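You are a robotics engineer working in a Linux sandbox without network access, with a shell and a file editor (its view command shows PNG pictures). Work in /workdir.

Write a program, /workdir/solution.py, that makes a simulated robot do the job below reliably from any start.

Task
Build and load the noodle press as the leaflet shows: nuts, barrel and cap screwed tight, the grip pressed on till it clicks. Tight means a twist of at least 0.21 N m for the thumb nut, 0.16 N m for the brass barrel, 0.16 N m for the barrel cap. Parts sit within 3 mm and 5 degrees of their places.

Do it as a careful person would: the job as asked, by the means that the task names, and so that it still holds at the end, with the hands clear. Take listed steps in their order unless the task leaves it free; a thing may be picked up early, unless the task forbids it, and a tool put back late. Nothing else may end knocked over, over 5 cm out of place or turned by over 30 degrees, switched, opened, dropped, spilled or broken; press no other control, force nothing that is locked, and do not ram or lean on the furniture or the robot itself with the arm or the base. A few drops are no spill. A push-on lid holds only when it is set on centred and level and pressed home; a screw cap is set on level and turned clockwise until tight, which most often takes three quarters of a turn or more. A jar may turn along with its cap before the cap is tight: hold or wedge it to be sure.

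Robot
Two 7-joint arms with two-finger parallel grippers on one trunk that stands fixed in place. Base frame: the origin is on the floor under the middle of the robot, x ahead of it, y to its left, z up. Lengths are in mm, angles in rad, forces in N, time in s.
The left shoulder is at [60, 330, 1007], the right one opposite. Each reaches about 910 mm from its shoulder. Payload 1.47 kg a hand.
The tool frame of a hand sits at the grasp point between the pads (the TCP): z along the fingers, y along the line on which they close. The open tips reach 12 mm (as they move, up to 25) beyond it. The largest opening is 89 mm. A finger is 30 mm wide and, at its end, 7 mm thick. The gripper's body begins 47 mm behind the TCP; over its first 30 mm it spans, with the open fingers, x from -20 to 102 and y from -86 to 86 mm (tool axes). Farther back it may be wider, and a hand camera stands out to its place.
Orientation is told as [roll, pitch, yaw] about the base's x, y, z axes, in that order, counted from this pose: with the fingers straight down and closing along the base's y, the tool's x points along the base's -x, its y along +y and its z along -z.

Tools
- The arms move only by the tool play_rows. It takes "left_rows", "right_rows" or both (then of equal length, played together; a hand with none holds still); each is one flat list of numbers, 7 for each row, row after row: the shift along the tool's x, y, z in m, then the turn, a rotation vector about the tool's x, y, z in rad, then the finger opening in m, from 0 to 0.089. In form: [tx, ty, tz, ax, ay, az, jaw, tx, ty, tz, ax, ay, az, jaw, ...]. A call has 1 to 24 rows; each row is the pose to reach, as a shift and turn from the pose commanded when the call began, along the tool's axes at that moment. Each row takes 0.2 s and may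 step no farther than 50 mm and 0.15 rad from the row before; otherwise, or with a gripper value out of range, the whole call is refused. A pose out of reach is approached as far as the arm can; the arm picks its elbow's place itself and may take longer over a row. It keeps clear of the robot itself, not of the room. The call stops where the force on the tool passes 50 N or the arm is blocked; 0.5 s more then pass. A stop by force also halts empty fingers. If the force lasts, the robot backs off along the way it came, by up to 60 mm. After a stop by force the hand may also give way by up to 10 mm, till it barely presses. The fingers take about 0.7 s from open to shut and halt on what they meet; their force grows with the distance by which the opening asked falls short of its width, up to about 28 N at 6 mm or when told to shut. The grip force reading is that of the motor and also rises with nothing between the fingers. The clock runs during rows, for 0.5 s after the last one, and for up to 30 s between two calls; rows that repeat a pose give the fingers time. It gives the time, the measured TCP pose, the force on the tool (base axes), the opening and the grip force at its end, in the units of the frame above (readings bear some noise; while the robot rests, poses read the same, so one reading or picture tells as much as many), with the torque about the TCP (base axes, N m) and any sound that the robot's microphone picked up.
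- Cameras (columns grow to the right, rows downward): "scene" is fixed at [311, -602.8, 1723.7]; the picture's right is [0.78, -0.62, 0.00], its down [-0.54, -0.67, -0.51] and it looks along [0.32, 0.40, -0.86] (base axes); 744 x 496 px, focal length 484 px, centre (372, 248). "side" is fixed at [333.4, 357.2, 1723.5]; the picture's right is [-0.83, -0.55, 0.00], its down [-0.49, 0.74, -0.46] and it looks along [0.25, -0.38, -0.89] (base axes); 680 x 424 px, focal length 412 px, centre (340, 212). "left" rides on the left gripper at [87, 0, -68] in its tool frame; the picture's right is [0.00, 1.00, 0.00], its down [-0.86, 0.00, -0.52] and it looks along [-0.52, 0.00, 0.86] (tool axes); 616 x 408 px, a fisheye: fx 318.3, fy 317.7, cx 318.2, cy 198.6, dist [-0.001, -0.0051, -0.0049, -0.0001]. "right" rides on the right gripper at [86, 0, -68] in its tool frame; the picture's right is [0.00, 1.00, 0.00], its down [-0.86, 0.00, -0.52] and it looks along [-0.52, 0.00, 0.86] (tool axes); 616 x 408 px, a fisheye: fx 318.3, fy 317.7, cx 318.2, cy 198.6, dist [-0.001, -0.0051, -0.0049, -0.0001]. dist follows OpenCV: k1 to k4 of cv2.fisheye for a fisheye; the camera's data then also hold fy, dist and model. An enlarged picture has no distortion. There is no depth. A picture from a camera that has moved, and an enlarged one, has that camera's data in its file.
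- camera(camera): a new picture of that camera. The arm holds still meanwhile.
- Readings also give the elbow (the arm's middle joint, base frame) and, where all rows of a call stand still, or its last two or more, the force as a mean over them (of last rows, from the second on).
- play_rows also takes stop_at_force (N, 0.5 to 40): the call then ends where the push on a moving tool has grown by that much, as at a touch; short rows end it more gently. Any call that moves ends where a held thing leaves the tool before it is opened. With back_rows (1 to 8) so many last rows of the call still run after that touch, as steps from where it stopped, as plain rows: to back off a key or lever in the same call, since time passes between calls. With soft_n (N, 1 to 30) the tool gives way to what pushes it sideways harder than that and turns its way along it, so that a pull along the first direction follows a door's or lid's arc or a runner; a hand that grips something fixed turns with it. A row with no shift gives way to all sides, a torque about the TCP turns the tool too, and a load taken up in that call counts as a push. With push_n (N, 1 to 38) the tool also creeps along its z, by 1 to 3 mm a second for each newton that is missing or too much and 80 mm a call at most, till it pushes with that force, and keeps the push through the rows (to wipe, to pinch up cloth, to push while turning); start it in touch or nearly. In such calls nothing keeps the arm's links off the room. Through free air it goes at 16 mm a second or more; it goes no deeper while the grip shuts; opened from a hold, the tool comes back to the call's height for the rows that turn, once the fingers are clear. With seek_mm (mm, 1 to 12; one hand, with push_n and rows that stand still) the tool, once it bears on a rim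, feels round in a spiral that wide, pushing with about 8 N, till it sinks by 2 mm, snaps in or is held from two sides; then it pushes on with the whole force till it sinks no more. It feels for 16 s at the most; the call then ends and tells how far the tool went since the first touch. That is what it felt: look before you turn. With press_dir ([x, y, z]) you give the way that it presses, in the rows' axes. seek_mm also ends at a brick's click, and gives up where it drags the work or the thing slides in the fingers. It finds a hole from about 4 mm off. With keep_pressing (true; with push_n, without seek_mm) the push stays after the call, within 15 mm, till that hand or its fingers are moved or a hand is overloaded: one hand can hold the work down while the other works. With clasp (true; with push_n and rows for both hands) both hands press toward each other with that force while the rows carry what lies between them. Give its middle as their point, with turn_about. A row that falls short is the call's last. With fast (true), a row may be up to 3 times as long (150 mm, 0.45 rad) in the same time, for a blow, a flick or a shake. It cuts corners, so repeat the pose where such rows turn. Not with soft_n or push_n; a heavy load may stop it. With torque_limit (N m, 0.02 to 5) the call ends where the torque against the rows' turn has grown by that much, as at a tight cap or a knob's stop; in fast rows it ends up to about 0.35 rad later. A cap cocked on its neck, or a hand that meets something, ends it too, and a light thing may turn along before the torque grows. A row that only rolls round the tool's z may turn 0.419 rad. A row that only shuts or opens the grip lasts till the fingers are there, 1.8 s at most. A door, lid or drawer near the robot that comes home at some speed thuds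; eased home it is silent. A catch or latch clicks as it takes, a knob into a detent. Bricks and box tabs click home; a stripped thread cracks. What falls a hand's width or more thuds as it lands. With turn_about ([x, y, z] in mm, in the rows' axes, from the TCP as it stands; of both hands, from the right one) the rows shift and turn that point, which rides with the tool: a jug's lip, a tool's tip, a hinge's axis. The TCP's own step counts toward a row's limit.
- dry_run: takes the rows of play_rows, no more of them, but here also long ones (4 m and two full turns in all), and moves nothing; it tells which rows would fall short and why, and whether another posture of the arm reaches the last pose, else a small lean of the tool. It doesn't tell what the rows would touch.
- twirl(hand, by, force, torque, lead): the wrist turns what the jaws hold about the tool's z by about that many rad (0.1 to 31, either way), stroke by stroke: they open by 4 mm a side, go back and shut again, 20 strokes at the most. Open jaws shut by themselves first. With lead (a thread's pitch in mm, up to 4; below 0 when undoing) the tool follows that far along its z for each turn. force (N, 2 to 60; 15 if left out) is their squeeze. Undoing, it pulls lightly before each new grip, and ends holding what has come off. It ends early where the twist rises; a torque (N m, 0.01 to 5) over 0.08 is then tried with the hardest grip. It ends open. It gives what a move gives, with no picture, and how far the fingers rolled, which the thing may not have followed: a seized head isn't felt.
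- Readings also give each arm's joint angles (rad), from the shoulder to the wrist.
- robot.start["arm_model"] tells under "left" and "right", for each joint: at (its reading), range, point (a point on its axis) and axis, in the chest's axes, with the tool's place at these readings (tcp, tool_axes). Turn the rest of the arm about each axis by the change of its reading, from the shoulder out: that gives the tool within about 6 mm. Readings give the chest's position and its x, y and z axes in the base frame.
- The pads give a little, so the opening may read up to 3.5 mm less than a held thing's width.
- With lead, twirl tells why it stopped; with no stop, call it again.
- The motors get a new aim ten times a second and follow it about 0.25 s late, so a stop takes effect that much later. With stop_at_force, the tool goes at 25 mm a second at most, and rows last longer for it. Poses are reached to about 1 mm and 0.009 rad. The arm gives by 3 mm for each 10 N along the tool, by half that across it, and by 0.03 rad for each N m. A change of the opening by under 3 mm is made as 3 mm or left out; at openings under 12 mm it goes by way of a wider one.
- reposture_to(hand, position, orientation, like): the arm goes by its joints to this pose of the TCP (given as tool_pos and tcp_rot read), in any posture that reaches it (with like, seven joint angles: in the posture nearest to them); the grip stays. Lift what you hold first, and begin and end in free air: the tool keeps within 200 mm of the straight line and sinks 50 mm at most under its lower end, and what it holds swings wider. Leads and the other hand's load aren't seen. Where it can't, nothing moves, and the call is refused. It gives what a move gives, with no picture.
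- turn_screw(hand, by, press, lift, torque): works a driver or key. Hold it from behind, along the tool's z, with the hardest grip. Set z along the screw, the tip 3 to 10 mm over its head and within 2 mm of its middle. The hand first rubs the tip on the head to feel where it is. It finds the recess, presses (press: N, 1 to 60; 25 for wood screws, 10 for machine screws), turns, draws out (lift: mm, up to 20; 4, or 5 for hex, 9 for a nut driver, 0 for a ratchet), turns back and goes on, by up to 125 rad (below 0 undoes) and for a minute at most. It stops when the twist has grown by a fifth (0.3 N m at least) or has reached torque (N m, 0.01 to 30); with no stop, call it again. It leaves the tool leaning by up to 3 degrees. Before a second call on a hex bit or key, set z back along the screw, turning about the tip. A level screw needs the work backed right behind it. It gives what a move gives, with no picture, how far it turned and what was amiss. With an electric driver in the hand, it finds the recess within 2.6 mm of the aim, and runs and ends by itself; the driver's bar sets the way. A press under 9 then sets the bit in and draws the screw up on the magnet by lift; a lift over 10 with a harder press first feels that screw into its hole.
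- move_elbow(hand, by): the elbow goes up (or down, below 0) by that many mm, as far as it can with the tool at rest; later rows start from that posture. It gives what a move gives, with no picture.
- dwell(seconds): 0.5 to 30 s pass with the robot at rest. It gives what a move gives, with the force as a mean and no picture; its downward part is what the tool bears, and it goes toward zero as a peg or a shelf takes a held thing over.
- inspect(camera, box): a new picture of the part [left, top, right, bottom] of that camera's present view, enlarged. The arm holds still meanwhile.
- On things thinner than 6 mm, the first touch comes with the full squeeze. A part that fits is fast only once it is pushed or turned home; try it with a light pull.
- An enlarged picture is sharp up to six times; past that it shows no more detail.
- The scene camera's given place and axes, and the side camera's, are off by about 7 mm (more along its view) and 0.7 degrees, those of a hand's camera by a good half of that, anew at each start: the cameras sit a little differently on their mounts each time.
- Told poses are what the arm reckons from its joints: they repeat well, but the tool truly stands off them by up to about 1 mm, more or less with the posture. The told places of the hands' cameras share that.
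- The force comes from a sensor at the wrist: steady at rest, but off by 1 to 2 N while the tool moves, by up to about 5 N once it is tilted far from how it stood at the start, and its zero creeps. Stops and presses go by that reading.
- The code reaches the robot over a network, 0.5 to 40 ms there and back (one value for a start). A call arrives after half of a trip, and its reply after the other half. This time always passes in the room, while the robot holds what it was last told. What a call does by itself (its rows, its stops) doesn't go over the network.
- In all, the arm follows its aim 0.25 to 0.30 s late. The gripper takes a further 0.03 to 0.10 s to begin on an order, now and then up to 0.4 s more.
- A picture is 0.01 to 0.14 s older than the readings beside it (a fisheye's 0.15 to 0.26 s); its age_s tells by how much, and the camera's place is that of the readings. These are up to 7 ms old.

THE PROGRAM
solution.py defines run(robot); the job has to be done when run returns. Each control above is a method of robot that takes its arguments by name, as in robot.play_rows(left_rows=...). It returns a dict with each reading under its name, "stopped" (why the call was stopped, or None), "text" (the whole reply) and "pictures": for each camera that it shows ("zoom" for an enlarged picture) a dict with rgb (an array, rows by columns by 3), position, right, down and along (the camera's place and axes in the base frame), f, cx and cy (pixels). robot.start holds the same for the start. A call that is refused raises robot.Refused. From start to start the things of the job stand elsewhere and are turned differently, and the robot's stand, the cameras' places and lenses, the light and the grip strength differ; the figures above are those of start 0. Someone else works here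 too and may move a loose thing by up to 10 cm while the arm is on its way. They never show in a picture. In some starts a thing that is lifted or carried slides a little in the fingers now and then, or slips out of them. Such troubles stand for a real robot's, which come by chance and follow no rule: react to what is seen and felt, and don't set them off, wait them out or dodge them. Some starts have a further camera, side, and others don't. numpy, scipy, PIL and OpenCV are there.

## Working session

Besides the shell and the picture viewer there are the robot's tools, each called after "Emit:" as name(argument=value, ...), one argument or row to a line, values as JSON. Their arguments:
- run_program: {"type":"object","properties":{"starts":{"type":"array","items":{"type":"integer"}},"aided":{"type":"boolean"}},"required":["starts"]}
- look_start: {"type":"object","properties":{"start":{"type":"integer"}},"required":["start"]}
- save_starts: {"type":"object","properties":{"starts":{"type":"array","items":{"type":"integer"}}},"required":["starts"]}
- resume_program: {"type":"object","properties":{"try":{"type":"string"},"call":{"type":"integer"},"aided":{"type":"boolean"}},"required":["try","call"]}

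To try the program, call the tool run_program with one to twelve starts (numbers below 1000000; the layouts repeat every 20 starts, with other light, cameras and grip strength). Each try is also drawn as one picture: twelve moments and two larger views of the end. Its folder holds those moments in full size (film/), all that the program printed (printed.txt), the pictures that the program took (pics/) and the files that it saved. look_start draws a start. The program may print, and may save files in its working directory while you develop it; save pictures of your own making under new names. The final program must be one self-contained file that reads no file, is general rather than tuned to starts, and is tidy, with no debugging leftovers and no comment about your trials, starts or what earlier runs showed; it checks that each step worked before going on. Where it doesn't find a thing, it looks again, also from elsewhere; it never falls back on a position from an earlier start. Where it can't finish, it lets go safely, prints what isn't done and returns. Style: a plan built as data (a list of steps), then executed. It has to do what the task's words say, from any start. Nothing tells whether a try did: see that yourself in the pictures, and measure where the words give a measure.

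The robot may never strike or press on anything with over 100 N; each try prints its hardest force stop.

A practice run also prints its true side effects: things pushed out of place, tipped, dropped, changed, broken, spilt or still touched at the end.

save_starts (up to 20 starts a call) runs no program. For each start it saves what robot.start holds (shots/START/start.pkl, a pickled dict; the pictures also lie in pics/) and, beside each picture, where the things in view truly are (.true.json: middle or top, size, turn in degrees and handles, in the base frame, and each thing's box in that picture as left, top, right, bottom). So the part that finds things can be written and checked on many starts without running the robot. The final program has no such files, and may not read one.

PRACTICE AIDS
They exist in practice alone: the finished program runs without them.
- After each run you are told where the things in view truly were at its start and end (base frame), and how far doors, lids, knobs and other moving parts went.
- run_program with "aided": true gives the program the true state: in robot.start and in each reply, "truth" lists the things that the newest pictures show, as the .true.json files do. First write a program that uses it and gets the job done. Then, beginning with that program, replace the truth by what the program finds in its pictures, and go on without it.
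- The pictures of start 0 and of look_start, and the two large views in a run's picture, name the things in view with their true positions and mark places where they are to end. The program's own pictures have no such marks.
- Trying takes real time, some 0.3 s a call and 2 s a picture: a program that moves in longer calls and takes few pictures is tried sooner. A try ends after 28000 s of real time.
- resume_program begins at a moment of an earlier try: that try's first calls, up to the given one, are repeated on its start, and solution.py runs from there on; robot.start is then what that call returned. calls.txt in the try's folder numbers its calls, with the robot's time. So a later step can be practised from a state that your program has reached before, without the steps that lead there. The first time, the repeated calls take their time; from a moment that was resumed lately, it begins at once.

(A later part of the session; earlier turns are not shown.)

```bash
cd /workdir; cat src/g_scene.py src/i_move.py
```

```text
# ---------------------------------------------------------------- what is known of the scene

PARTS = {"base": 1, "yoke": 1, "rack": 1, "leg": 3, "cup": 1, "barrel": 1, "cap": 1, "dough": 1, "plunger": 1,
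         "die": 1, "grip": 1, "nut": 3}


def segment_distance(points, a, b):
    share = np.clip((points - a) @ (b - a) / ((b - a) @ (b - a)), 0, 1)
    return np.linalg.norm(points - a - share[:, None] * (b - a), axis=1)


class Lost(Trouble):
    """A thing is not where it was believed to be."""

    def __init__(self, thing):
        super().__init__(f"the {thing.kind} is not where it was")
        self.thing = thing


class Scene:
    """The table, the loose things on it, and the press as far as it is built.

    Tumbled kinds may lie any way up; refuted things were looked for closely and were not there.
    """

    def __init__(self, table):
        self.table = table
        self.loose = []
        self.press = []
        self.tumbled = {"barrel"}
        self.refuted = []

    @property
    def things(self):
        return self.press + self.loose

    @property
    def base(self):
        if not self.press:
            raise Trouble("the base is nowhere to be seen")
        return self.press[0]

    def without(self, *things):
        return [thing for thing in self.things if thing not in things]

    def near(self, thing):
        return [other for other in self.without(thing) if span(other.middle - thing.middle) < 130 + RADIUS[other.kind]]

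    def missing(self, kind):
        return PARTS[kind] - sum(thing.kind == kind for thing in self.things)

    def group(self, thing):
        """A thing and all that moves along with it."""
        if thing in self.press:
            return self.press
        legs = [leg for leg in self.loose if leg.kind == "leg" and self.on_rack(leg)]
        return [thing, *legs] if thing.kind == "rack" else [thing]

    def on_rack(self, leg):
        return upright(leg) and abs(leg.pose.p[2] - self.table.z - RACK_TOP) < 2

    def forget(self, thing):
        self.loose = [other for other in self.loose if other not in self.group(thing)]
        self.refuted.append(thing)

    def tilts(self, kind):
        return RESTS.get(kind, (0,)) if kind in self.tumbled else (0,)

    def move(self, thing, pose):
        pivot, vector = thing.pose.p, turn_vector(pose.R @ thing.pose.R.T)
        for member in self.group(thing):
            member.pose = member.pose.turned(vector, pivot).shifted(pose.p - pivot)

    def on_table(self, eye, point):
        """Whether a point lies over the table and is not seen against the leaflet."""
        sight = np.linspace(point, point + 400 * unit(eye - point), 30)
        return self.table.margin(point) > -25 and self.table.leaflet_distance(sight).min() > 5

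    def places(self, near=None, reach=150.0):
        """A grid of places over the whole top, or near a point."""
        table = self.table
        depths, asides = np.arange(-60, 560, 4.0), np.arange(table.ends[0] - 60, table.ends[1] + 60, 4.0)
        if near is not None:
            steps = np.arange(-reach, reach, 3.0)
            depths, asides = near @ table.inward - table.front + steps, near @ table.along + steps
        return table.place(*np.meshgrid(depths, asides))

    def sightings(self, picture, kind, others, near=None):
        """Things of a kind that a picture surely shows besides the others, the best fit first."""
        pegs = [rack.pose @ peg for rack in others if (rack.kind, kind) == ("rack", "leg") for peg in PEGS]
        on_table = partial(self.on_table, picture.pose.p)
        marks = filter(on_table, likely_marks(picture, kind, self.places(near, 150 + RADIUS[kind]), others))
        guesses = itertools.chain((match(picture, [Thing(kind, peg)], 12, others=others)[0] for peg in pegs),
                                  (recognise(picture, kind, self.tilts(kind), mark, others)
                                   for mark in itertools.islice(marks, 5 + PARTS[kind])))
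        found, wanted = [], PARTS[kind] - sum(other.kind == kind for other in others)
        barred = others if picture.tool else others + [thing for thing in self.refuted if thing.kind == kind]
        while sum(thing.score > SURE[kind] + 0.12 for thing in found) < wanted and (guess := next(guesses, None)):
            rivals = [thing for thing in found if overlaps(guess, thing)]
            if guess.score > max([SURE[kind]] + [rival.score for rival in rivals]):
                if on_table(guess.middle) and not any(overlaps(guess, other) for other in barred):
                    found = [thing for thing in found if thing not in rivals] + [guess]
        return sorted(found, key=lambda thing: -thing.score)[:wanted]

    def add_missing(self, picture):
        """Takes in the things not yet known that a picture shows; a fixed camera is first lined up on the base."""
        if self.press and not picture.tool:
            seen = match(picture, self.press, 35)[0]
            if seen.score > 0.85 * SURE["base"]:
                picture.pose = picture.pose.shifted(self.base.middle - seen.middle)
        for kind in PARTS:
            if self.missing(kind):
                found = self.sightings(picture, kind, self.things)
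                (self.press if kind == "base" else self.loose).extend(found)
                note("found", kind, *[f"{f.middle.round()} {np.degrees(f.tilt):.0f} {f.score:.2f}" for f in found])  # DEBUG

    def update(self, picture, near, carried=()):
        """Brings the things round a place up to date from a hand camera's picture; gives those that are gone."""
        gone = []
        for thing in [self.base, *self.loose]:
            group = self.group(thing)
            others = [other for other in self.near(thing) if other not in group] + [*carried]
            if span(thing.middle - near) < 190 + RADIUS[thing.kind] and colour_share(picture, thing, others)[1] > 0.6:
                seen = match(picture, group, 16 if thing.kind == "leg" else 22, others=others)[0]
                note("  update", thing.kind, (seen.middle - thing.middle)[:2].round(1), round(seen.score, 2))  # DEBUG
                if seen.score > 0.85 * SURE[thing.kind]:
                    self.move(thing, seen.pose)
                else:
                    gone.append(thing)
        for thing in list(gone):
            found = self.sightings(picture, thing.kind, [*self.without(*gone, *self.group(thing)), *carried], thing.middle)
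            note("  gone", thing.kind, *[f"{f.middle.round()} {f.score:.2f}" for f in found])  # DEBUG
            if found:
                self.move(thing, min(found, key=lambda other: np.linalg.norm(other.middle - thing.middle)).pose)
                gone.remove(thing)
        return gone

    def clearance(self, arm, pose, gap, points):
        """How far the hand and the forearm stay off the points, the table and the leaflet."""
        boxes, corners = hand_boxes(gap), hand_corners(pose, gap)
        joints = np.array([*pose.outer([[0, 0, -150], [0, 0, -WRIST_BACK - 25]]), *arm.posture(pose)[:2]])
        spaces = [corners[[2, 3, 4, 7, 8, 9, 10, 11, 12, 13, 14], :, 2].min() - self.table.z,
                  joints[:, 2].min() - 55 - self.table.z,
                  self.table.leaflet_distance(corners.reshape(-1, 3)).min() - 8,
                  self.table.leaflet_distance(joints).min() - 60]
        spaces += [segment_distance(points, a, b).min(initial=np.inf) - radius
                   for a, b, radius in zip(joints, joints[1:], (55, 70, 75))]
        local = pose.inner(points)
        local = local[np.all((local > (-90, -120, -180)) & (local < (140, 120, 55)), axis=1)][:, None]
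        beyond = np.maximum(boxes[:, 0] - local, local - boxes[:, 1])
        return (np.linalg.norm(np.maximum(beyond, 0), axis=2) + np.minimum(beyond.max(2), 0)).min(initial=min(30, *spaces))


def cloud(things):
    return np.vstack([np.zeros((0, 3)), *(thing.points for thing in things)])


# ---------------------------------------------------------------- moving about and looking

# Swing and tilt in degrees; then how far above its lowest view, short of the thing and beside it the hand stands.
CALIBRATION_VIEWS = ((140, 0, 100, 0, 0), (140, 0, 0, 0, 0), (70, 0, 0, 10, 0), (0, 25, 20, 60, 90), (0, 25, 0, 40, -70),
                     (-70, 0, 0, 10, 0), (-140, 0, 0, 0, 0))


class Observer:
    """Moves the arms through free air and keeps the scene up to date."""

    def __init__(self, robot):
        self.link = Link(robot)
        self.arms = [Arm(self.link, side) for side in ("right", "left")]
        self.cameras = [camera for camera in ("scene", "side") if camera in robot.start["pictures"]]
        self.scene = Scene(Table(Picture(robot.start["pictures"]["scene"])))

    def way(self, arm, goal, gap):
        """The lowest way to a pose, swinging round the shoulder, that keeps well clear of everything.

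        A load climbs gently from where the hand has just looked; farther off, things may have been moved.
        """
        scene, points = self.scene, cloud(self.scene.things)
        tree = cKDTree(points)

        def space(pose):
            loads = [thing.points for thing in arm.carried(pose)]
            return min([scene.clearance(arm, pose, gap, points), arm.lowest(pose, gap) - scene.table.z]
                       + [min(tree.query(load)[0].min(), scene.table.leaflet_distance(load).min()) for load in loads])

        def stop(share, height):
            polar = start + min(share, 1) * (end - start)
            return np.r_[polar[:2], height, polar[3:]]

        start, end, distance = arm.polar(arm.pose, True), arm.polar(goal), span(goal.p - arm.pose.p)
        needs = min(1.0, space(arm.pose) - 3), 20.0, 20.0, min(1.0, space(goal) - 3)
        hang = max(pose.p[2] - arm.lowest(pose, gap) for pose in (arm.pose, goal))
        if distance < 10 and max(abs(end - start)[3:]) < 0.05:
            needs = [min(needs)] * 4
        for height in max(start[2], end[2], (scene.table.z + 105 + hang) * (distance > 70)) + np.arange(0, 260, 25):
            for foot in [*np.arange(start[2] if arm.held else height, height, 25), height]:
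                stops = [start, stop(0, foot), stop(2 * (height - foot) / (distance + 1), height), stop(1, height), end]
                counts = [int(np.max(abs(b - a) / (0.04, 25, 25, 0.25, 0.15))) + 2 for a, b in zip(stops, stops[1:])]
                legs = [[arm.from_polar(polar) for polar in np.linspace(*leg)[1:]] for leg in zip(stops, stops[1:], counts)]
                if all(space(pose) > need for leg, need in zip(legs, needs) for pose in leg):
                    return [*itertools.chain(*legs)][:-1] + [goal]
        raise Trouble(f"there is no free way for the {arm.side} arm")

    def travel(self, arm, goal, jaw=None):
        for other in self.arms:
            if other is not arm:
                self.park(other)
        if not arm.held and span(goal.p - arm.pose.p) > 100 and arm.contorted():
            self.park(arm)
        arm.go(*self.way(arm, goal, max(arm.gap, jaw or 0)), jaw=jaw)
        arm.lift_elbow()
        note("  travel", arm.side, goal.p.round(), "joints", arm.reading("joint angles"), "off", (arm.pose.p - goal.p).round(1))  # DEBUG

    def park(self, arm):
        """Swings an arm aside and gives it back its plain posture, with the elbow on top."""
        if not arm.parked:
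            azimuth = bearing(self.scene.table.inward) + np.sign(arm.shoulder[1]) * rad(70)
            pose = arm.from_polar([azimuth, 280, 1100, 0, 0])
            arm.go(*self.way(arm, pose, arm.gap))
            if abs(arm.reading("joint angles")[2]) > 0.3:
                self.link.call("reposture_to", hand=arm.side, position=pose.p.tolist(),
                               orientation=Rotation.from_matrix(pose.R @ FINGERS_DOWN).as_euler("xyz").tolist(),
                               like=[float(-arm.roll_sign * azimuth), -0.68, 0, 2.24, 0, 1.58, 0])
            arm.parked = True

    def nearest_arm(self, place):
        return min(self.arms, key=lambda arm: span(place - arm.shoulder))

    def hover(self, arm, place, swing=0.0):
        """Brings a hand camera over a place; tells whether there is room for that."""
        scene, points = self.scene, cloud(self.scene.things)
        height = points[span(points - place) < 170, 2].max(initial=scene.table.z + 90) + 60
        pose = arm.from_polar([arm.azimuth(place), max(span(place - arm.shoulder), 300), height, swing, 0])
        if room := scene.clearance(arm, pose, OPEN, points) > 20:
            self.travel(arm, pose, OPEN)
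        return room

    def survey(self, near=UP):
        """Looks for all that is not known yet: with the fixed cameras, then by hand, beginning near a place."""
        scene, table = self.scene, self.scene.table
        top, spots = (table.place(*np.meshgrid(depths, np.arange(table.ends[0] + step / 2, table.ends[1], step))).reshape(-1, 3)
                      for depths, step in ((np.arange(10, 480, 30), 30), ([80, 220, 350], 170)))

        def pictures():
            for arm in sorted(self.arms, key=lambda arm: arm.parked):
                self.park(arm)
            yield from (self.link.mosaic(camera, np.vstack([top, top + 80 * UP])) for camera in self.cameras)
            for spot in sorted(spots, key=lambda spot: span(spot - near)):
                arm = self.nearest_arm(spot)
                if span(spot - arm.shoulder) < 850 and self.hover(arm, spot):
                    yield arm.look()

        views = pictures()
        while any(scene.missing(kind) for kind in PARTS) and (picture := next(views, None)):
            scene.add_missing(picture)
            keep("survey", picture, scene.things)  # DEBUG

    def calibrate(self, arm):
        """Finds how a hand camera truly sits, from views all round the base or, if that is too far, another thing."""
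        scene = self.scene
        thing = min([scene.base, *(thing for thing in scene.loose if thing.kind in ("yoke", "cup", "cap", "dough", "nut"))],
                    key=lambda thing: max(span(thing.middle - arm.shoulder) - 690, 0) - RADIUS[thing.kind])
        first, pictures = thing.middle, []
        motions = [SLIDE_X, SLIDE_Y, SLIDE_Z] + ([TURN_Z] if turnable(thing) else [])

        def fit(picture, reach):
            seen = sweep(picture, match(picture, [thing], reach, others=scene.without(thing)), motions[:3], [3, 3, 10])
            return snap(picture, seen, motions, scene.without(thing))[0][0]

        height = max(cloud(scene.group(thing))[:, 2].max() + 70, scene.table.z + 135)
        for swing, tilt, rise, short, aside in CALIBRATION_VIEWS:
            radius = span(thing.middle - arm.shoulder) - short
            view = [arm.azimuth(thing.middle) + aside / radius, radius, height + rise, rad(swing), rad(tilt)]
            self.travel(arm, arm.from_polar(view), OPEN)
            if not pictures:
                seen = match(arm.look(), [thing], 40)[0]
                if seen.score > SURE[thing.kind] and not any(other.mount_error for other in self.arms):
                    for other in scene.things:
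                        other.pose = other.pose.shifted(seen.middle - first)
                self.glance(arm, thing)
            pictures.append(arm.look(thing.points, 15))
        error, sightings = Pose(np.zeros(3)), [fit(picture, 18) for picture in pictures]
        for _ in range(2):
            change, seen, miss = mount_error(pictures, sightings)
            error = change @ error
            for picture in pictures:
                picture.remount(change)
            sightings = [snap(picture, [seen], motions, scene.without(thing))[0][0] for picture in pictures]
        note("calibrated", arm.side, "on", thing.kind, error.p, np.degrees(turn_vector(error.R)), "miss", round(miss, 2), "z", round(seen.pose.p[2], 1), truly(seen), *[(s.pose.p - seen.pose.p).round(1) for s in sightings])  # DEBUG
        [keep(f"cal{n}", p, [s]) for n, (p, s) in enumerate(zip(pictures, sightings))]  # DEBUG
        if miss > 0.6:
            raise Trouble(f"the views of the {arm.side} camera do not agree")
        arm.mount_error = error
        scene.move(thing, seen.pose.raised(thing.pose.p[2] - seen.pose.p[2]))

    def glance(self, arm, thing):
        """Makes sure with the hand camera that a thing and its neighbours are still where they were."""
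        scene = self.scene
        picture = arm.look()
        gone = scene.update(picture, thing.middle, arm.carried())
        keep("glance", picture, scene.things)  # DEBUG
        if thing in gone:
            raise Lost(thing)

    def examine(self, arm, thing):
        """Takes a close look at which way up a thing lies and, if it is a leg, whether it stands on the rack."""
        scene = self.scene
        picture, others = arm.look(thing.points, 25), scene.near(thing)
        known = match(picture, [thing], 6, 0.1, others)[0]
        mark, ray = face_middle(picture, known), sight_step(known, picture.pose.p)
        fits = [recognise(picture, thing.kind, scene.tilts(thing.kind), mark, others, bearing(thing.axis))]
        if thing.kind == "leg":
            fits += [match(picture, [known.shifted(ray * (scene.table.z + top - known.bottom))], 6, 0.1, others)[0]
                     for top in (0, RACK_TOP)]
        seen = max(fits, key=lambda fit: fit.score)
        note("  examine", thing.kind, round(known.score, 2), [round(fit.score, 2) for fit in fits], round(np.degrees(seen.tilt)), truly(seen))  # DEBUG
        keep("examine", picture, [seen], others)  # DEBUG
        if seen.score > max(1.15 * known.score, 0.7 * SURE[thing.kind]):
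            thing.pose = seen.pose

    def measure(self, arm, thing, reach=6.0):
        """Takes a close look at a loose thing, or at a part of the press; gives how far it stood off."""
        scene, before = self.scene, thing.points
        picture, others = arm.look(thing.points, reach + 6), scene.near(thing) + arm.carried()
        seen = match(picture, [thing], reach, 0.08, others)[0]
        note("  measure", thing.kind, (seen.middle - thing.middle)[:2].round(1), round(seen.score, 2), truly(seen))  # DEBUG
        keep("measure", picture, [seen], others)  # DEBUG
        if seen.score < 0.7 * SURE[thing.kind]:
            return np.inf
        scene.move(thing, seen.pose)
        return span(thing.points - before).max()
```

```bash
cd /workdir; cat src/j_hand.py src/l_run.py dev/dbg.py dev/build.sh dev/resume.sh dev/ed.py
```

```text
# ---------------------------------------------------------------- handling the parts

SIDE_GIVE = 0.15


class Handler(Observer):
    """Picks things up, carries them and sets them down."""

    @staticmethod
    def approach(arm, thing, pose):
        """Comes down from just above with the open fingers on either side of a thing."""
        if arm.follow([pose.raised(arm.pose.p[2] - pose.p[2] - 4), pose], 25, stop_at_force=5)["stopped"]:
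            raise Trouble(f"the fingers met something on their way to the {thing.kind}")

    @staticmethod
    def shut(arm, thing):
        hold = HOLDS[thing.kind]
        spread = 0 if upright(thing) else 0.15 * hold.width
        if hold.jaw:
            arm.rest(3, hold.width + 4)
        arm.rest(3 if hold.jaw else 1, hold.jaw)
        if not -6.5 - spread < arm.gap - hold.width < 2 + spread:
            raise Trouble(f"the fingers did not shut on the {thing.kind}")

    def pick(self, thing, plan):
        """Takes a loose thing in the way that the plan gives for where it lies; gives that transfer."""
        for _ in range(5):
            transfer = plan()
            if not transfer:
                raise Trouble(f"the {thing.kind} cannot be taken where it lies")
            arm, before = transfer.arm, thing.pose
            note("pick", thing.kind, arm.side, "cost", round(transfer.cost), "swing, tilt", np.degrees(arm.polar(transfer.pick)[3:]).round())  # DEBUG
            if not arm.mount_error:
                self.calibrate(arm)
                continue
            self.travel(arm, self.above(arm, transfer.pick, HOVER), OPEN)
            self.glance(arm, thing)
            if thing.kind in (*self.scene.tumbled, "leg"):
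                self.examine(arm, thing)
            self.measure(arm, thing)
            transfer = plan()
            if not transfer or transfer.arm is not arm or span(thing.pose.p - before.p) > 25:
                continue
            heading, tilt, gap = heading_of(transfer.pick.R), tilt_of(transfer.pick.R), open_gap(thing.kind)
            rise = thing.points[:, 2].max() + 8 - hand_corners(transfer.pick, gap)[0, :, 2].min()
            self.travel(arm, transfer.pick.raised(rise), gap)
            if self.measure(arm, thing, 4) > 3:
                continue
            pose = grasp_pose(thing, min(headings(thing, arm), key=lambda h: abs(wrap(h - heading))), tilt)
            self.approach(arm, thing, pose)
            self.shut(arm, thing)
            note("  grasp", thing.kind, "gap", arm.gap, "grip", arm.reading("gripper_force"), "force", arm.force, "off", pose.inner(arm.pose.p))  # DEBUG
            self.scene.loose.remove(thing)
            arm.held, arm.hold = thing, arm.pose.inverse() @ thing.pose
            arm.hold = arm.hold.shifted((0, -arm.hold.outer(UP * HOLDS[thing.kind].low)[1], 0))
            arm.go(arm.pose.raised(35), speed=50)
            self.check_hold(arm)
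            return transfer
        raise Trouble(f"the {thing.kind} does not stay in its place")

    @staticmethod
    def above(arm, pose, height):
        return arm.from_polar(arm.polar(pose.raised(height)))

    @staticmethod
    def holds(arm):
        """Whether the thing is still held: the fingers stand apart and, if it is soft, show it between them."""
        thing, hold = arm.carried()[0], HOLDS[arm.held.kind]
        return arm.gap > 0.45 * hold.width and (not hold.jaw or colour_share(arm.look(thing.points, 12), thing)[0] > 0.4)

    def check_hold(self, arm):
        """Makes sure that the thing is still held, and follows it if it has slid between the fingers."""
        thing = arm.carried()[0]
        if not self.holds(arm):
            raise Trouble(f"the {thing.kind} slipped out of the fingers")
        picture = arm.look(thing.points, 14)
        arm.hold = arm.pose.inverse() @ slid(picture, thing).pose
        note("  hold", thing.kind, "gap", arm.gap, truly(arm.carried()[0]))  # DEBUG
        keep("hold", picture, arm.carried())  # DEBUG

    def tool_for(self, arm, goal):
        """The tool's pose that brings the held thing to a goal."""
        return goal @ arm.hold.inverse()

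    @staticmethod
    def lower(arm, pose, force):
        """Lets the held thing down to a pose, giving way sideways, till it bears; gives how far above that it ends."""
        free, stalls, above = arm.force, 0, arm.pose.p[2] - pose.p[2]
        while stalls < 2 and above > 1.5:
            height, speed = (max(above - 30, 4), 25) if above > 8 else (-8, 8)
            stopped = arm.follow([pose.raised(height)], speed, stop_at_force=force)["stopped"]
            if "left the tool" in str(stopped):
                raise Trouble(f"the {arm.held.kind} slipped out of the fingers")
            before, above, push = above, arm.pose.p[2] - pose.p[2], arm.force - free
            stalls += above > before - 0.8
            note("  lower: above", round(above, 1), "aside", (arm.pose.p - pose.p)[:2], "push", push, bool(stopped))  # DEBUG
            if span(push) > 1.5:
                pose = pose.shifted(flat(arm.pose.p - pose.p) + SIDE_GIVE * flat(push))
        return above

    def release(self, arm, rise):
        """Lets go and draws the hand straight up."""
        arm.rest(3, arm.gap + 11)
        arm.held = None
        arm.go(arm.pose.raised(min(rise, 30)), self.above(arm, arm.pose, rise), speed=100)

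    def put_down(self, arm, goal):
        """Sets the held thing on the table."""
        scene, thing = self.scene, arm.held
        self.travel(arm, self.above(arm, self.tool_for(arm, goal), 95))
        scene.update(arm.look(), goal.p, arm.carried())
        if cKDTree(flat(cloud(scene.things))).query(flat(thing.at(goal).points))[0].min() < 8:
            raise Trouble(f"the place for the {thing.kind} is no longer free")
        arm.go(self.tool_for(arm, goal).raised(30), speed=100)
        self.check_hold(arm)
        if self.lower(arm, self.tool_for(arm, goal), 3) > 12:
            raise Trouble(f"the {thing.kind} did not come down on the table")
        thing.pose = goal
        scene.loose.append(thing)
        self.release(arm, HEIGHT[thing.kind] + 30)

    def relocate(self, thing, plan):
        """Brings a thing to another place or attitude on the table."""
        transfer = self.pick(thing, plan)
        self.put_down(transfer.arm, transfer.goal)

    def put_aside(self, arm):
        """Sets the held thing down on a free place, the way up it was found."""
        scene, thing, points = self.scene, arm.held, cloud(self.scene.things)
        goals = [goal for place in free_places(scene, thing, [arm])
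                 for goal in spins(resting(thing.kind, place, thing.pose.R).pose, 20, place)]
        costs = [pose_cost(scene, arm, self.tool_for(arm, goal), open_gap(thing.kind), points, 60) for goal in goals]
        if min(costs, default=np.inf) == np.inf:
            raise Trouble(f"there is no place to put the {thing.kind} down")
        self.put_down(arm, goals[np.argmin(costs)])

    def withdraw(self, arm):
        """Draws a hand straight up until it is over everything, with what it still holds."""
        if arm.held and not self.holds(arm):
            arm.held = None
        if not arm.held and arm.jaw < arm.gap + 1:
            arm.rest(3, arm.gap + 11)
        points, lowest = cloud(self.scene.things), arm.lowest(arm.pose, arm.gap)
        rise = points[span(points - arm.pose.p) < 130, 2].max(initial=self.scene.table.z + 50) + 25 - lowest
        if rise > 0:
            arm.follow([self.above(arm, arm.pose, height) for height in np.linspace(0, rise, 6)[1:]], 50, still=2)

    def recover(self, trouble):
        """Frees the hands after a trouble and finds what has gone astray."""
        scene, place = self.scene, min(self.arms, key=lambda arm: arm.parked).pose.p
        for arm in self.arms:
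            if not arm.parked:
                self.withdraw(arm)
        if isinstance(trouble, Lost):
            scene.forget(trouble.thing)
        for arm in self.arms:
            if arm.held:
                self.put_aside(arm)
        scene.tumbled.update(kind for kind in RESTS if scene.missing(kind))
        self.survey(place)


# ---------------------------------------------------------------- the plan

PLAN = [
    Step("cup", "base", meets=18, rests=16, seat=16, shows=0.3, play=2.2),
    *[Step("leg", "base", meets=118, rests=16, seat=16, on_stud=True)] * 3,
    Step("yoke", "base", meets=118, rests=91, seat=91, shows=0.3),
    *[Step("nut", "base", meets=118, rests=111, seat=104, on_stud=True, twist=0.21, pitch=1.25)] * 3,
    Step("die", "yoke", meets=111, rests=104, seat=104),
    Step("barrel", "yoke", meets=120, rests=109, seat=104, twist=0.16, pitch=2.0, shows=0.3),
    Step("dough", "barrel", meets=179, rests=167, seat=120, force=3),
    Step("plunger", "barrel", meets=179, rests=155, seat=155, force=3, shows=0.4),
    Step("cap", "plunger", meets=242, rests=175, seat=170, twist=0.16, pitch=2.0, force=3),
    Step("grip", "plunger", meets=242, rests=231, seat=230, clicks=True, force=3, shows=0.3),
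]


def run(robot):
    builder, done = Builder(robot), 0
    try:
        builder.survey()
        builder.persist(partial(builder.set_up, PLAN))
        for step in PLAN:
            checkpoint(builder)  # DEBUG
            builder.perform(step)
            done += 1
    except Trouble as trouble:
        print(f"Stopped because {trouble}. Not done: {', '.join(step.kind for step in PLAN[done:])}.")
    builder.retire()
import pickle,time,sys
np.set_printoptions(precision=2,suppress=True,linewidth=200,legacy='1.25')
class DBG: calls=0; extra=0; t=0; truth={}; file=None; pics=0; quiet=False
def note(*a):
    if DBG.quiet: return
    DBG.file=DBG.file or open('log.txt','w')
    print(f'[{DBG.calls} {DBG.t:.0f}s]',*a,file=DBG.file,flush=True)
def trace_call(link,name,args,reply):
    DBG.calls+=1; DBG.t=link.readings.get('time_s',0)
    if reply.get('pictures'): DBG.pics+=1
    if reply.get('truth'): DBG.truth=reply['truth']
    extra=[l for l in reply['text'].split('\n') if l.strip() and not l.startswith(('left','right','time_s','chest','truth'))]
    extra=[l for l in extra if 'changed by as much as was asked' not in l]
    if name not in('camera','inspect') and (extra or name!='play_rows'): note('   >',name,' | '.join(extra)[:400])
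NAMES={'base':'press base','cup':'catching cup','yoke':'press yoke','leg':'press leg','die':'noodle die','dough':'dough roll','plunger':'press plunger','nut':'thumb nut','barrel':'brass barrel','cap':'barrel cap','grip':'plunger grip','rack':'peg board'}
def truly(thing):
    L=[t for t in DBG.truth if t['name']==NAMES[thing.kind]]
    if not L: return ''
    t=min(L,key=lambda t:np.linalg.norm(t['centre']-thing.middle)); c=np.array(t['centre'])
    if thing.kind=='yoke': c=c-18*level(rad(t['yaw']+90))
    return f"(belief-truth {(thing.middle-c).round(1)} z{t['foot_top_z']} yaw {t['yaw']} tilt {t['tilt']})"
def pack(pic):
    d=dict(pic.data); d['rgb']=cv2.imencode('.png',pic.rgb)[1]
    return dict(data=d,pose=(pic.pose.p,pic.pose.R),tool=pic.tool and (pic.tool.p,pic.tool.R),gap=pic.gap)
def keep(tag,pic,things,others=()):
    if DBG.quiet: return
    f=lambda L:[(t.kind,t.pose.p,t.pose.R,t.score) for t in L]
    pickle.dump((pack(pic),f(things),f(others),DBG.truth),open(f'k{DBG.calls:04d}_{tag}.pkl','wb'))
def checkpoint(B):
    S=B.scene; P=lambda p:p and (p.p,p.R)
    pickle.dump((S.table.__dict__|{'leaflet':P(S.table.leaflet)},[[(t.kind,t.pose.p,t.pose.R) for t in L] for L in(S.press,S.loose)],[P(a.mount_error) for a in B.arms],DBG.calls),open(f'state{len(S.press)-1:02d}_{DBG.calls}.pkl','wb'))
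    note('==== step',len(S.press)-1)
def restore(robot,blob):
    for c in ('left','right','scene'):
        if c not in robot.start.setdefault('pictures',{}): robot.start['pictures'][c]=robot.camera(camera=c)['pictures'][c]; DBG.extra+=1
    T,(press,loose),errs,DBG.calls=pickle.loads(blob); B=Builder(robot); S=B.scene; DBG.calls+=DBG.extra
    S.table.__dict__.update(T|{'leaflet':T['leaflet'] and Pose(*T['leaflet'])})
    S.press,S.loose=[[Thing(k,Pose(p,R)) for k,p,R in L] for L in(press,loose)]
    for a,e in zip(B.arms,errs): a.mount_error=e and Pose(*e)
    return B
#!/bin/bash
# usage: build.sh [extra files] -> solution.py with debugging; build.sh final -> clean solution.py
cd /workdir; cat src/*.py dev/dbg.py > dev/sol.py
if [ "$1" = final ]; then cat src/*.py | grep -v '# DEBUG$' > solution.py; else cat dev/sol.py "$@" > solution.py; fi
#!/bin/bash
# usage: resume.sh statefile [script with def go(B)]
cd /workdir; { echo "BLOB=__import__('base64').b64decode('$(base64 -w0 $1)')"; if [ -n "$2" ]; then cat $2; else printf 'def go(B):\n    for step in PLAN[len(B.scene.press)-1:]: checkpoint(B); B.perform(step)\n'; fi; printf 'def run(robot): go(restore(robot,BLOB))\n'; } > /tmp/res.py; dev/build.sh /tmp/res.py; python -c "import solution"; ls $1
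import glob
def sub(name,old,new,count=1):
    f=glob.glob(f'/workdir/src/{name}_*.py')[0] if len(name)==1 else name; s=open(f).read()
    assert old in s,(f,old); open(f,'w').write(s.replace(old,new) if count==0 else s.replace(old,new,count))
def between(name,a,b,new):
    f=glob.glob(f'/workdir/src/{name}_*.py')[0] if len(name)==1 else name; s=open(f).read()
    i=s.index(a); j=s.index(b,i+1) if b else len(s); open(f,'w').write(s[:i]+new+s[j:])
```

```bash
cd /workdir; cat src/k_build.py
```

```text
# ---------------------------------------------------------------- building the press

TRIES = 8
ROD_HEIGHT = 207.5


@dataclass(frozen=True)
class Step:
    """One part of the leaflet. Heights are those of the part's underside over the table."""
    kind: str
    host: str               # the part of the press that takes it
    meets: float            # where it first meets the press
    rests: float            # where it is let go, or begins to be screwed or pressed
    seat: float             # where it ends
    on_stud: bool = False
    twist: float = 0.0      # the least twist at which it is tight
    pitch: float = 0.0
    clicks: bool = False
    force: float = 5.0      # with which it is set down
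    shows: float = 0.5      # the least score with which a picture shows it in its place
    play: float = 5.0       # how far off its place a picture may show it


class Builder(Handler):
    """Carries out the steps."""
    leeway = 40.0   # how far the press may still be slid

    def seats(self, step):
        """The free places of a step's part, as poses counted from the base."""
        base = self.scene.base
        taken = [base.pose.inner(part.pose.p) for part in self.scene.press if part.kind == step.kind]
        places = [place for place in (STUDS if step.on_stud else [np.zeros(3)]) if all(span(place - t) > 20 for t in taken)]
        return [Pose(place + UP * step.seat) for place in places]

    def headroom(self, step):
        """How far over its resting height a part has to be to pass over the press."""
        return max(cloud(self.scene.press)[:, 2].max() + 15 - self.scene.base.pose.p[2] - step.rests, 25)

    def press_transfer(self, step, thing):
        goals = [goal for seat in self.seats(step)
                 for goal in turned_goals(thing, self.scene.base.pose @ seat.raised(step.rests - step.seat))]
        tilts = [tilt for tilt in TILTS if tilt <= HOLDS[thing.kind].tilt and upright(thing)]
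        return best_transfer(self.scene, self.arms, thing, goals, tilts, self.headroom(step))

    def pushing_poses(self, arm, course):
        """The costs and poses in which the back of an open finger touches the base's rim, to push it along a course."""
        base, points = self.scene.base, cloud(self.scene.things)
        points = points[(points[:, 2] > base.pose.p[2] + 17) | (span(points - base.middle) > RADIUS["base"] + 1)]
        place = base.pose.p - (RADIUS["base"] + OPEN / 2 + 8) * course + UP * (3 + fingertip(OPEN))
        poses = [Pose(place, hand_axes(bearing(course) + side * np.pi / 2)) for side in (-1, 1)]
        return [(sum(pose_cost(self.scene, arm, pose.shifted(-back * course), OPEN, points, 60) for back in (0, 10)), pose)
                for pose in poses]

    def slide_press(self, drawback=lambda: 0):
        """Slides the press a little, if there is room, to where both hands reach it and the drawback is least."""
        scene, (arm, helper) = self.scene, self.roles()
        base, present, loose, options = scene.base, scene.base.pose, cloud(scene.loose), []
        for course in map(level, rad(np.arange(0, 360, 15))):
            cost, touch = min(self.pushing_poses(arm, course), key=lambda option: option[0])
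            for distance in np.arange(self.leeway, 10, -6) if cost < np.inf else ():
                scene.move(base, present.shifted(distance * course))
                room = span(loose - base.middle).min(initial=np.inf) - RADIUS["base"]
                lack = max(25 - room, 0) + 8 * max(-helper.slack(self.steadying_pose(helper)), 0)
                if room > 8:
                    options.append((0.3 * cost + 0.5 * distance + lack + drawback(), distance, course, touch))
            scene.move(base, present)
        cost, distance, course, touch = min(options, key=lambda option: option[0], default=[np.inf] * 4)
        if cost == np.inf:
            return
        note("slide press", round(cost), distance * course)  # DEBUG
        self.travel(arm, touch.shifted(-10 * course).raised(25), OPEN)
        self.approach(arm, base, touch.shifted(-10 * course))
        self.leeway -= distance
        arm.follow([touch.shifted((distance + 1) * course)], 25, still=2, stop_at_force=30)
        note("  pushed", arm.pose.p - touch.p, arm.force)  # DEBUG
        scene.move(base, present.shifted(flat(arm.pose.p - touch.p)))
        arm.go(arm.pose.shifted(-10 * course), speed=50)
        self.hover(arm, base.middle)
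        self.glance(arm, base)

    def give_room(self, thing):
        """Slides the press away from a thing if it hems that in."""
        def hardship(*spared):
            return pick_cost(self.scene, self.arms, thing, self.scene.without(thing, *spared))

        if hardship() > hardship(*self.scene.press) + 30:
            self.slide_press(hardship)

    def shut_in(self, plan):
        """The loose parts that the growing press would make hard to take."""
        scene = self.scene
        built, waiting = [*scene.press], [*scene.loose]
        for step in dict.fromkeys(plan):
            for thing in [thing for thing in waiting if thing.kind == step.kind]:
                waiting.remove(thing)
                if (later := pick_cost(scene, self.arms, thing, built + waiting)) > 45:
                    if pick_cost(scene, self.arms, thing, scene.without(thing)) <= later - 12:
                        yield thing
            built += [Thing(step.kind, scene.base.pose @ seat) for seat in self.seats(step)]

    def set_up(self, plan):
        """Brings the press within reach of both hands, and moves those parts aside that it would shut in."""
        scene, (arm, helper) = self.scene, self.roles()
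        if not arm.mount_error:
            self.calibrate(arm)
        if helper.slack(self.steadying_pose(helper)) < -3:
            self.slide_press()
        for thing in self.shut_in(plan):
            self.give_room(thing)
            staging = self.make_feasible(thing, partial(staging_transfer, scene, self.arms, thing))
            if staging():
                self.relocate(thing, staging)

    def fetch(self, step):
        """Gets a step's part into a hand, by way of other places if need be; gives the arm and the part's seat."""
        scene = self.scene
        parts = [thing for thing in scene.loose if thing.kind == step.kind]
        thing = min(parts, key=lambda thing: (span(thing.middle - scene.base.middle) > 130, span(thing.middle)))
        for _ in range(3):
            if not upright(thing):
                self.relocate(thing, self.make_feasible(thing, partial(righting_transfer, scene, self.arms, thing)))
        transfer = self.pick(thing, self.make_feasible(thing, partial(self.press_transfer, step, thing)))
        chosen = scene.base.pose.inverse() @ transfer.goal
        seat = min(self.seats(step), key=lambda seat: span(seat.p - chosen.p))
        return transfer.arm, min(turned_goals(thing, seat), key=lambda goal: np.linalg.norm(goal.R - chosen.R))

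    def make_feasible(self, thing, plan):
        """Moves a thing, or what hems it in, to a better place until the plan finds a way; gives the plan."""
        scene = self.scene
        neighbours = sorted((other for other in scene.near(thing) if other in scene.loose and other.kind in HOLDS),
                            key=lambda other: span(other.middle - thing.middle))
        if not plan():
            self.give_room(thing)
        for other in [thing, *neighbours[:1], thing, *neighbours[1:2], thing]:
            staging = partial(staging_transfer, scene, self.arms, other, plan if other is thing else None)
            if not plan() and staging():
                self.relocate(other, staging)
        return plan

    def locate_press(self, arm, cover):
        """Takes a close look at where the press stands behind the things that cover it."""
        scene = self.scene
        picture = arm.look(cloud(scene.press), 6)
        seen = match(picture, scene.press, 6, 0.04, cover)
        note("  press", (seen[0].middle - scene.base.middle)[:2], round(seen[0].score, 2), round(np.degrees(bearing(seen[0].pose.R[:, 0])) - 90, 1), truly(seen[0]))  # DEBUG
        keep("press", picture, seen, cover)  # DEBUG
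        if seen[0].score > 0.6 * SURE["base"]:
            scene.move(scene.base, seen[0].pose)

    def sight(self, arm, step, seat):
        """Looks at the press, and closely at the piece of it that takes a part; gives the seat in the base frame."""
        scene = self.scene
        self.glance(arm, scene.base)
        self.locate_press(arm, arm.carried())
        goal = scene.base.pose @ seat
        host = next(part for part in scene.press if part.kind == step.host)
        others = [part for part in scene.press if part is not host]
        if step.on_stud or step.host == "plunger":
            host = Thing("tip", goal.raised(step.meets - step.seat - STUD_HEIGHT))
        if host is not scene.base:
            top = host.points[host.points[:, 2] > host.points[:, 2].max() - 30]
            picture = arm.look(top[span(top - goal.p) < 35], 10)
            seen = match(picture, [host], 3, 0.01, others + arm.carried())[0]
            note("  host", host.kind, (seen.middle - host.middle)[:2], round(seen.score, 2))  # DEBUG
            keep("host", picture, [seen], others + arm.carried())  # DEBUG
            if seen.score > 0.3:
                goal = goal.shifted(seen.pose.p - host.pose.p)
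        return goal

    def insert(self, arm, step, seat):
        """Brings the held part down on its seat until it rests there; gives the pose in which it does."""
        scene, rise = self.scene, self.headroom(step)
        for attempt in range(3):
            pose = self.tool_for(arm, scene.base.pose @ seat.raised(step.rests - step.seat))
            back = (min(RADIUS[step.kind], 30) + 12) * min(0.6 + 2 * np.sin(tilt_of(pose.R)), 1.5)
            self.travel(arm, self.above(arm, pose.shifted(-back * level(heading_of(pose.R))), rise + 10))
            goal = self.sight(arm, step, seat).raised(step.rests - step.seat)
            self.check_hold(arm)
            pose = self.tool_for(arm, goal)
            arm.go(pose.raised(rise), speed=100)
            arm.go_exactly(pose.raised(step.meets - step.rests + 3))
            short = self.lower(arm, pose, step.force)
            note("  rests at", scene.base.pose.inner(arm.carried()[0].pose.p), "short", round(short, 1))  # DEBUG
            if short > 2.5 and attempt and not HOLDS[step.kind].jaw:
                arm.play([arm.pose] * 2, push_n=8, seek_mm=5, press_dir=(-arm.pose.R[2]).tolist())
                short = self.lower(arm, pose.shifted(flat(arm.pose.p - pose.p)), step.force)
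                note("  sought; rests at", scene.base.pose.inner(arm.carried()[0].pose.p), "short", round(short, 1))  # DEBUG
            if short <= 2.5 and (short > -4 or attempt or HOLDS[step.kind].jaw):
                return goal
            arm.look(); note("  stuck", truly(arm.carried()[0]))  # DEBUG
            arm.go(arm.pose.raised(rise - short), speed=50)
        raise Trouble(f"the {step.kind} does not go into its place")

    def stroke_range(self, thing):
        """The arm, the tilt and the first and last heading with which a part can be turned farthest at one go."""
        options, points = [], cloud(self.scene.without(thing))
        for arm, tilt in itertools.product(self.arms, rad(np.array([0, 10, 20, 30]))):
            turns = headings(thing, arm)[::-1]
            costs = [pose_cost(self.scene, arm, grasp_pose(thing, heading, tilt), open_gap(thing.kind), points, 40)
                     for heading in turns]
            options += [(turns[run][0] - turns[run][-1] - 2 * tilt, arm, tilt, turns[run][0], turns[run][-1])
                        for run in ndimage.find_objects(ndimage.label(np.isfinite(costs))[0])]
        if not options:
            raise Trouble(f"the {thing.kind} cannot be turned where it is")
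        return max(options, key=lambda option: option[0])[1:]

    def screw(self, step, thing):
        """Turns a part down its thread, stroke by stroke, and tightens it."""
        arm, tilt, first, last = self.stroke_range(thing)
        note("screw", thing.kind, arm.side, np.degrees([tilt, first - last]))  # DEBUG
        gap, seat = HOLDS[thing.kind].width + 12, self.scene.base.pose.p[2] + step.seat
        if not arm.mount_error:
            self.calibrate(arm)
        self.travel(arm, grasp_pose(thing, first, tilt).raised(40), gap + 16)
        self.glance(arm, self.scene.base)
        self.measure(arm, thing, 3)
        self.approach(arm, thing, grasp_pose(thing, first, tilt))
        turned, twists = 0.0, []
        while turned < 1.3 * (step.rests - step.seat + 1) / step.pitch * 2 * np.pi + 8:
            pivot, free = thing.pose.p, arm.force
            zero = arm.twist(pivot)
            self.shut(arm, thing)
            start, angle, push = arm.pose, 0.0, arm.force - free

            def along(angle):
                return start.turned(-UP * angle, pivot).raised(-step.pitch * angle / (2 * np.pi))

            while angle < first - last - 0.08:
                if len(twists) == 0 or len(twists) > 5 and max(twists[-5:]) < 0.1:
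                    fast = along(first - last).p[2] - start.p[2] + pivot[2] > seat + 1.5
                    angles = np.linspace(angle, first - last, int((first - last - angle) / (0.28 if fast else 0.13)) + 2)
                    reply = arm.play([along(a) for a in angles[1:]], torque_limit=0.12, fast=bool(fast))
                    twists = [0.0] if reply["stopped"] else []
                else:
                    arm.play([along(angle + 0.04)])
                    twists.append(arm.twist(pivot) - zero)
                angle = (heading_of(start.R) - heading_of(arm.pose.R) + 0.5) % (2 * np.pi) - 0.5
                if sum(twist > (1.7 if len(twists) < 40 else 1.3) * step.twist for twist in twists[-3:]) > 1:
                    note("  tight after", round(turned + angle, 1), np.array(twists))  # DEBUG
                    if along(angle).p[2] - start.p[2] + pivot[2] > seat + 3:
                        arm.play([along(a) for a in np.linspace(angle, 0, int(angle / 0.13) + 2)])
                        raise Trouble(f"the {thing.kind} binds before it is down")
                    self.release(arm, 40)
                    self.scene.press.remove(thing)
                    return self.confirm(arm, step, [thing.pose.raised(seat - pivot[2])])
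            turned += angle
            thing.kind == "nut" or arm.look()  # DEBUG
            note("  stroke", round(turned, 1), "gap", arm.gap, "push", push, arm.force - free, "twist", round(arm.twist(pivot) - zero, 2), np.array(twists), "" if thing.kind == "nut" else truly(thing))  # DEBUG
            sunk = min(step.pitch * angle / (2 * np.pi), pivot[2] - seat)
            thing.pose = thing.pose.shifted(0.4 * SIDE_GIVE * flat(push + arm.force - free)).raised(-sunk)
            arm.rest(1, gap)
            arm.go(*[grasp_pose(thing, heading, tilt) for heading in np.linspace(last, first, 20)], fast=True)
        raise Trouble(f"the {thing.kind} does not get tight")

    def roles(self):
        """The arm that presses the grip on and the one, farther from the press, that steadies the plunger."""
        return sorted(self.arms, key=lambda arm: span(self.scene.base.middle - arm.shoulder))

    def steadying_pose(self, arm):
        """The pose in which a hand holds the plunger's rod from the side, between the cap and the grip."""
        rod = self.scene.base.pose.outer(UP * ROD_HEIGHT)
        R = hand_axes(arm.azimuth(rod), rad(75))
        return Pose(rod - R[:, 2] * (fingertip(HOLDS["plunger"].width) - 10), R)

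    def pressing_pose(self, arm, thing, obstacles):
        """The pose in which the shut fingertips stand on the top of a thing."""
        top, options = thing.pose.outer(UP * HEIGHT[thing.kind]), []
        for heading, tilt in itertools.product(headings(thing, arm), range(0, 31, 5)):
            R = hand_axes(heading, rad(tilt))
            pose = Pose(top - R @ (-14 if tilt else 0, 0, fingertip(0)), R)
            options.append((pose_cost(self.scene, arm, pose, 0, obstacles, 25) + tilt, pose))
        cost, pose = min(options, key=lambda option: option[0])
        if cost == np.inf:
            raise Trouble(f"the top of the {thing.kind} is out of reach")
        return pose

    def press_on(self, thing):
        """Presses the grip home while the other hand holds the plunger, so that the dough is spared the push."""
        arm, helper = self.roles()
        hold = self.steadying_pose(helper)
        away = -level(heading_of(hold.R))
        hand = np.vstack([Block("", *box).surface(12)[:, :3] for box in hand_boxes(40)[-5:]])
        pose = self.pressing_pose(arm, thing, hold.outer(hand))
        note("press on", np.degrees(arm.polar(pose)[3:]).round(), "slack", helper.slack(hold))  # DEBUG
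        self.travel(arm, pose.raised(25), 0)
        helper.go(*self.way(helper, hold.shifted(130 * away), OPEN), jaw=40)
        try:
            helper.go(hold.shifted(45 * away), speed=100)
            helper.go(hold.shifted(4 * away), speed=25, stop_at_force=6)
            helper.go(hold, speed=25)
            self.shut(helper, next(part for part in self.scene.press if part.kind == "plunger"))
            note("  steadied", hold.inner(helper.pose.p), helper.gap, helper.force, helper.reading("joint angles"))  # DEBUG
            self.click(arm, pose)
        finally:
            arm.follow([pose.raised(25)], 50)
            helper.rest(3, 40)
            helper.follow([hold.shifted(130 * away)], 100)

    def click(self, arm, pose):
        """Pushes down in small steps till a click is heard."""
        free = arm.force
        arm.go(pose.raised(4), speed=50)
        while (arm.force - free)[2] < 33 and arm.pose.p[2] > pose.p[2] - 8:
            reply = arm.play([arm.pose.raised(-1.5)])
            note("  push", (arm.pose.p - pose.p), reply.get("heard"), arm.force - free, [a.force for a in self.arms if a is not arm], [a.pose.p for a in self.arms if a is not arm])  # DEBUG
            if any(sound in str(reply.get("heard")) for sound in ("snap", "click")):
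                return
            if reply["stopped"]:
                break
        raise Trouble("the grip does not click")

    def confirm(self, arm, step, poses):
        """Looks, from several sides if need be, for a part at one of its poses; then it belongs to the press."""
        scene, astray = self.scene, []
        seats = [scene.base.pose.inverse() @ pose for pose in poses]
        for swing, seat in itertools.product((None, 0, 90, -90), seats):
            thing = Thing(step.kind, scene.base.pose @ seat)
            if swing is None or self.hover(arm, thing.middle, rad(swing)):
                self.locate_press(arm, [thing])
                thing.pose = scene.base.pose @ seat
                picture = arm.look(thing.points, 10)
                seen = match(picture, [thing], 4, 0.05, scene.near(thing))[0]
                note("  confirm", thing.kind, (seen.middle - thing.middle)[:2], round(seen.score, 2), truly(thing))  # DEBUG
                keep("confirm", picture, [seen], scene.near(thing))  # DEBUG
                if seen.score > step.shows:
                    if span(seen.middle - thing.middle) < step.play:
                        return scene.press.append(thing)
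                    astray = [seen]
        scene.loose += astray
        raise Trouble(f"the {step.kind} {'does not sit in its place' if astray else 'is nowhere to be seen'}")

    def place(self, step):
        """Puts a step's part on the press; one that is missing from the table may have fallen into its place."""
        scene, rise = self.scene, self.headroom(step)
        sinks = 0 if step.twist else step.rests - step.seat
        if scene.missing(step.kind):
            arm = self.nearest_arm(scene.base.middle)
            poses = [scene.base.pose @ seat.raised(step.rests - step.seat) for seat in self.seats(step)]
            self.hover(arm, scene.base.middle)
        else:
            arm, seat = self.fetch(step)
            poses = [self.insert(arm, step, seat)]
            self.release(arm, rise)
        self.confirm(arm, step, [pose.raised(-sinks) for pose in poses])

    def persist(self, action):
        """Tries an action again, from a clean state, for as long as it runs into trouble."""
        trouble = None
        for _ in range(TRIES):
            try:
                if trouble:
                    self.recover(trouble)
                return action()
            except Trouble as new:
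                trouble = new
                note("TROUBLE", trouble); print("trouble:", trouble)  # DEBUG
        raise trouble

    def retire(self):
        """Lets go safely and takes the hands away."""
        for arm in sorted(self.arms, key=lambda arm: arm.parked):
            try:
                if not arm.parked:
                    self.withdraw(arm)
                if arm.held:
                    self.put_aside(arm)
                self.park(arm)
            except Trouble as trouble:
                print(f"The {arm.side} hand is not clear, because {trouble}.")

    def perform(self, step):
        """Carries out a step, going on after a trouble from as far as it got."""
        press, count = self.scene.press, len(self.scene.press)

        def attempt():
            if len(press) == count:
                self.place(step)
            if step.twist:
                self.screw(step, press[-1])
            if step.clicks:
                self.press_on(press[-1])

        self.persist(attempt)
```

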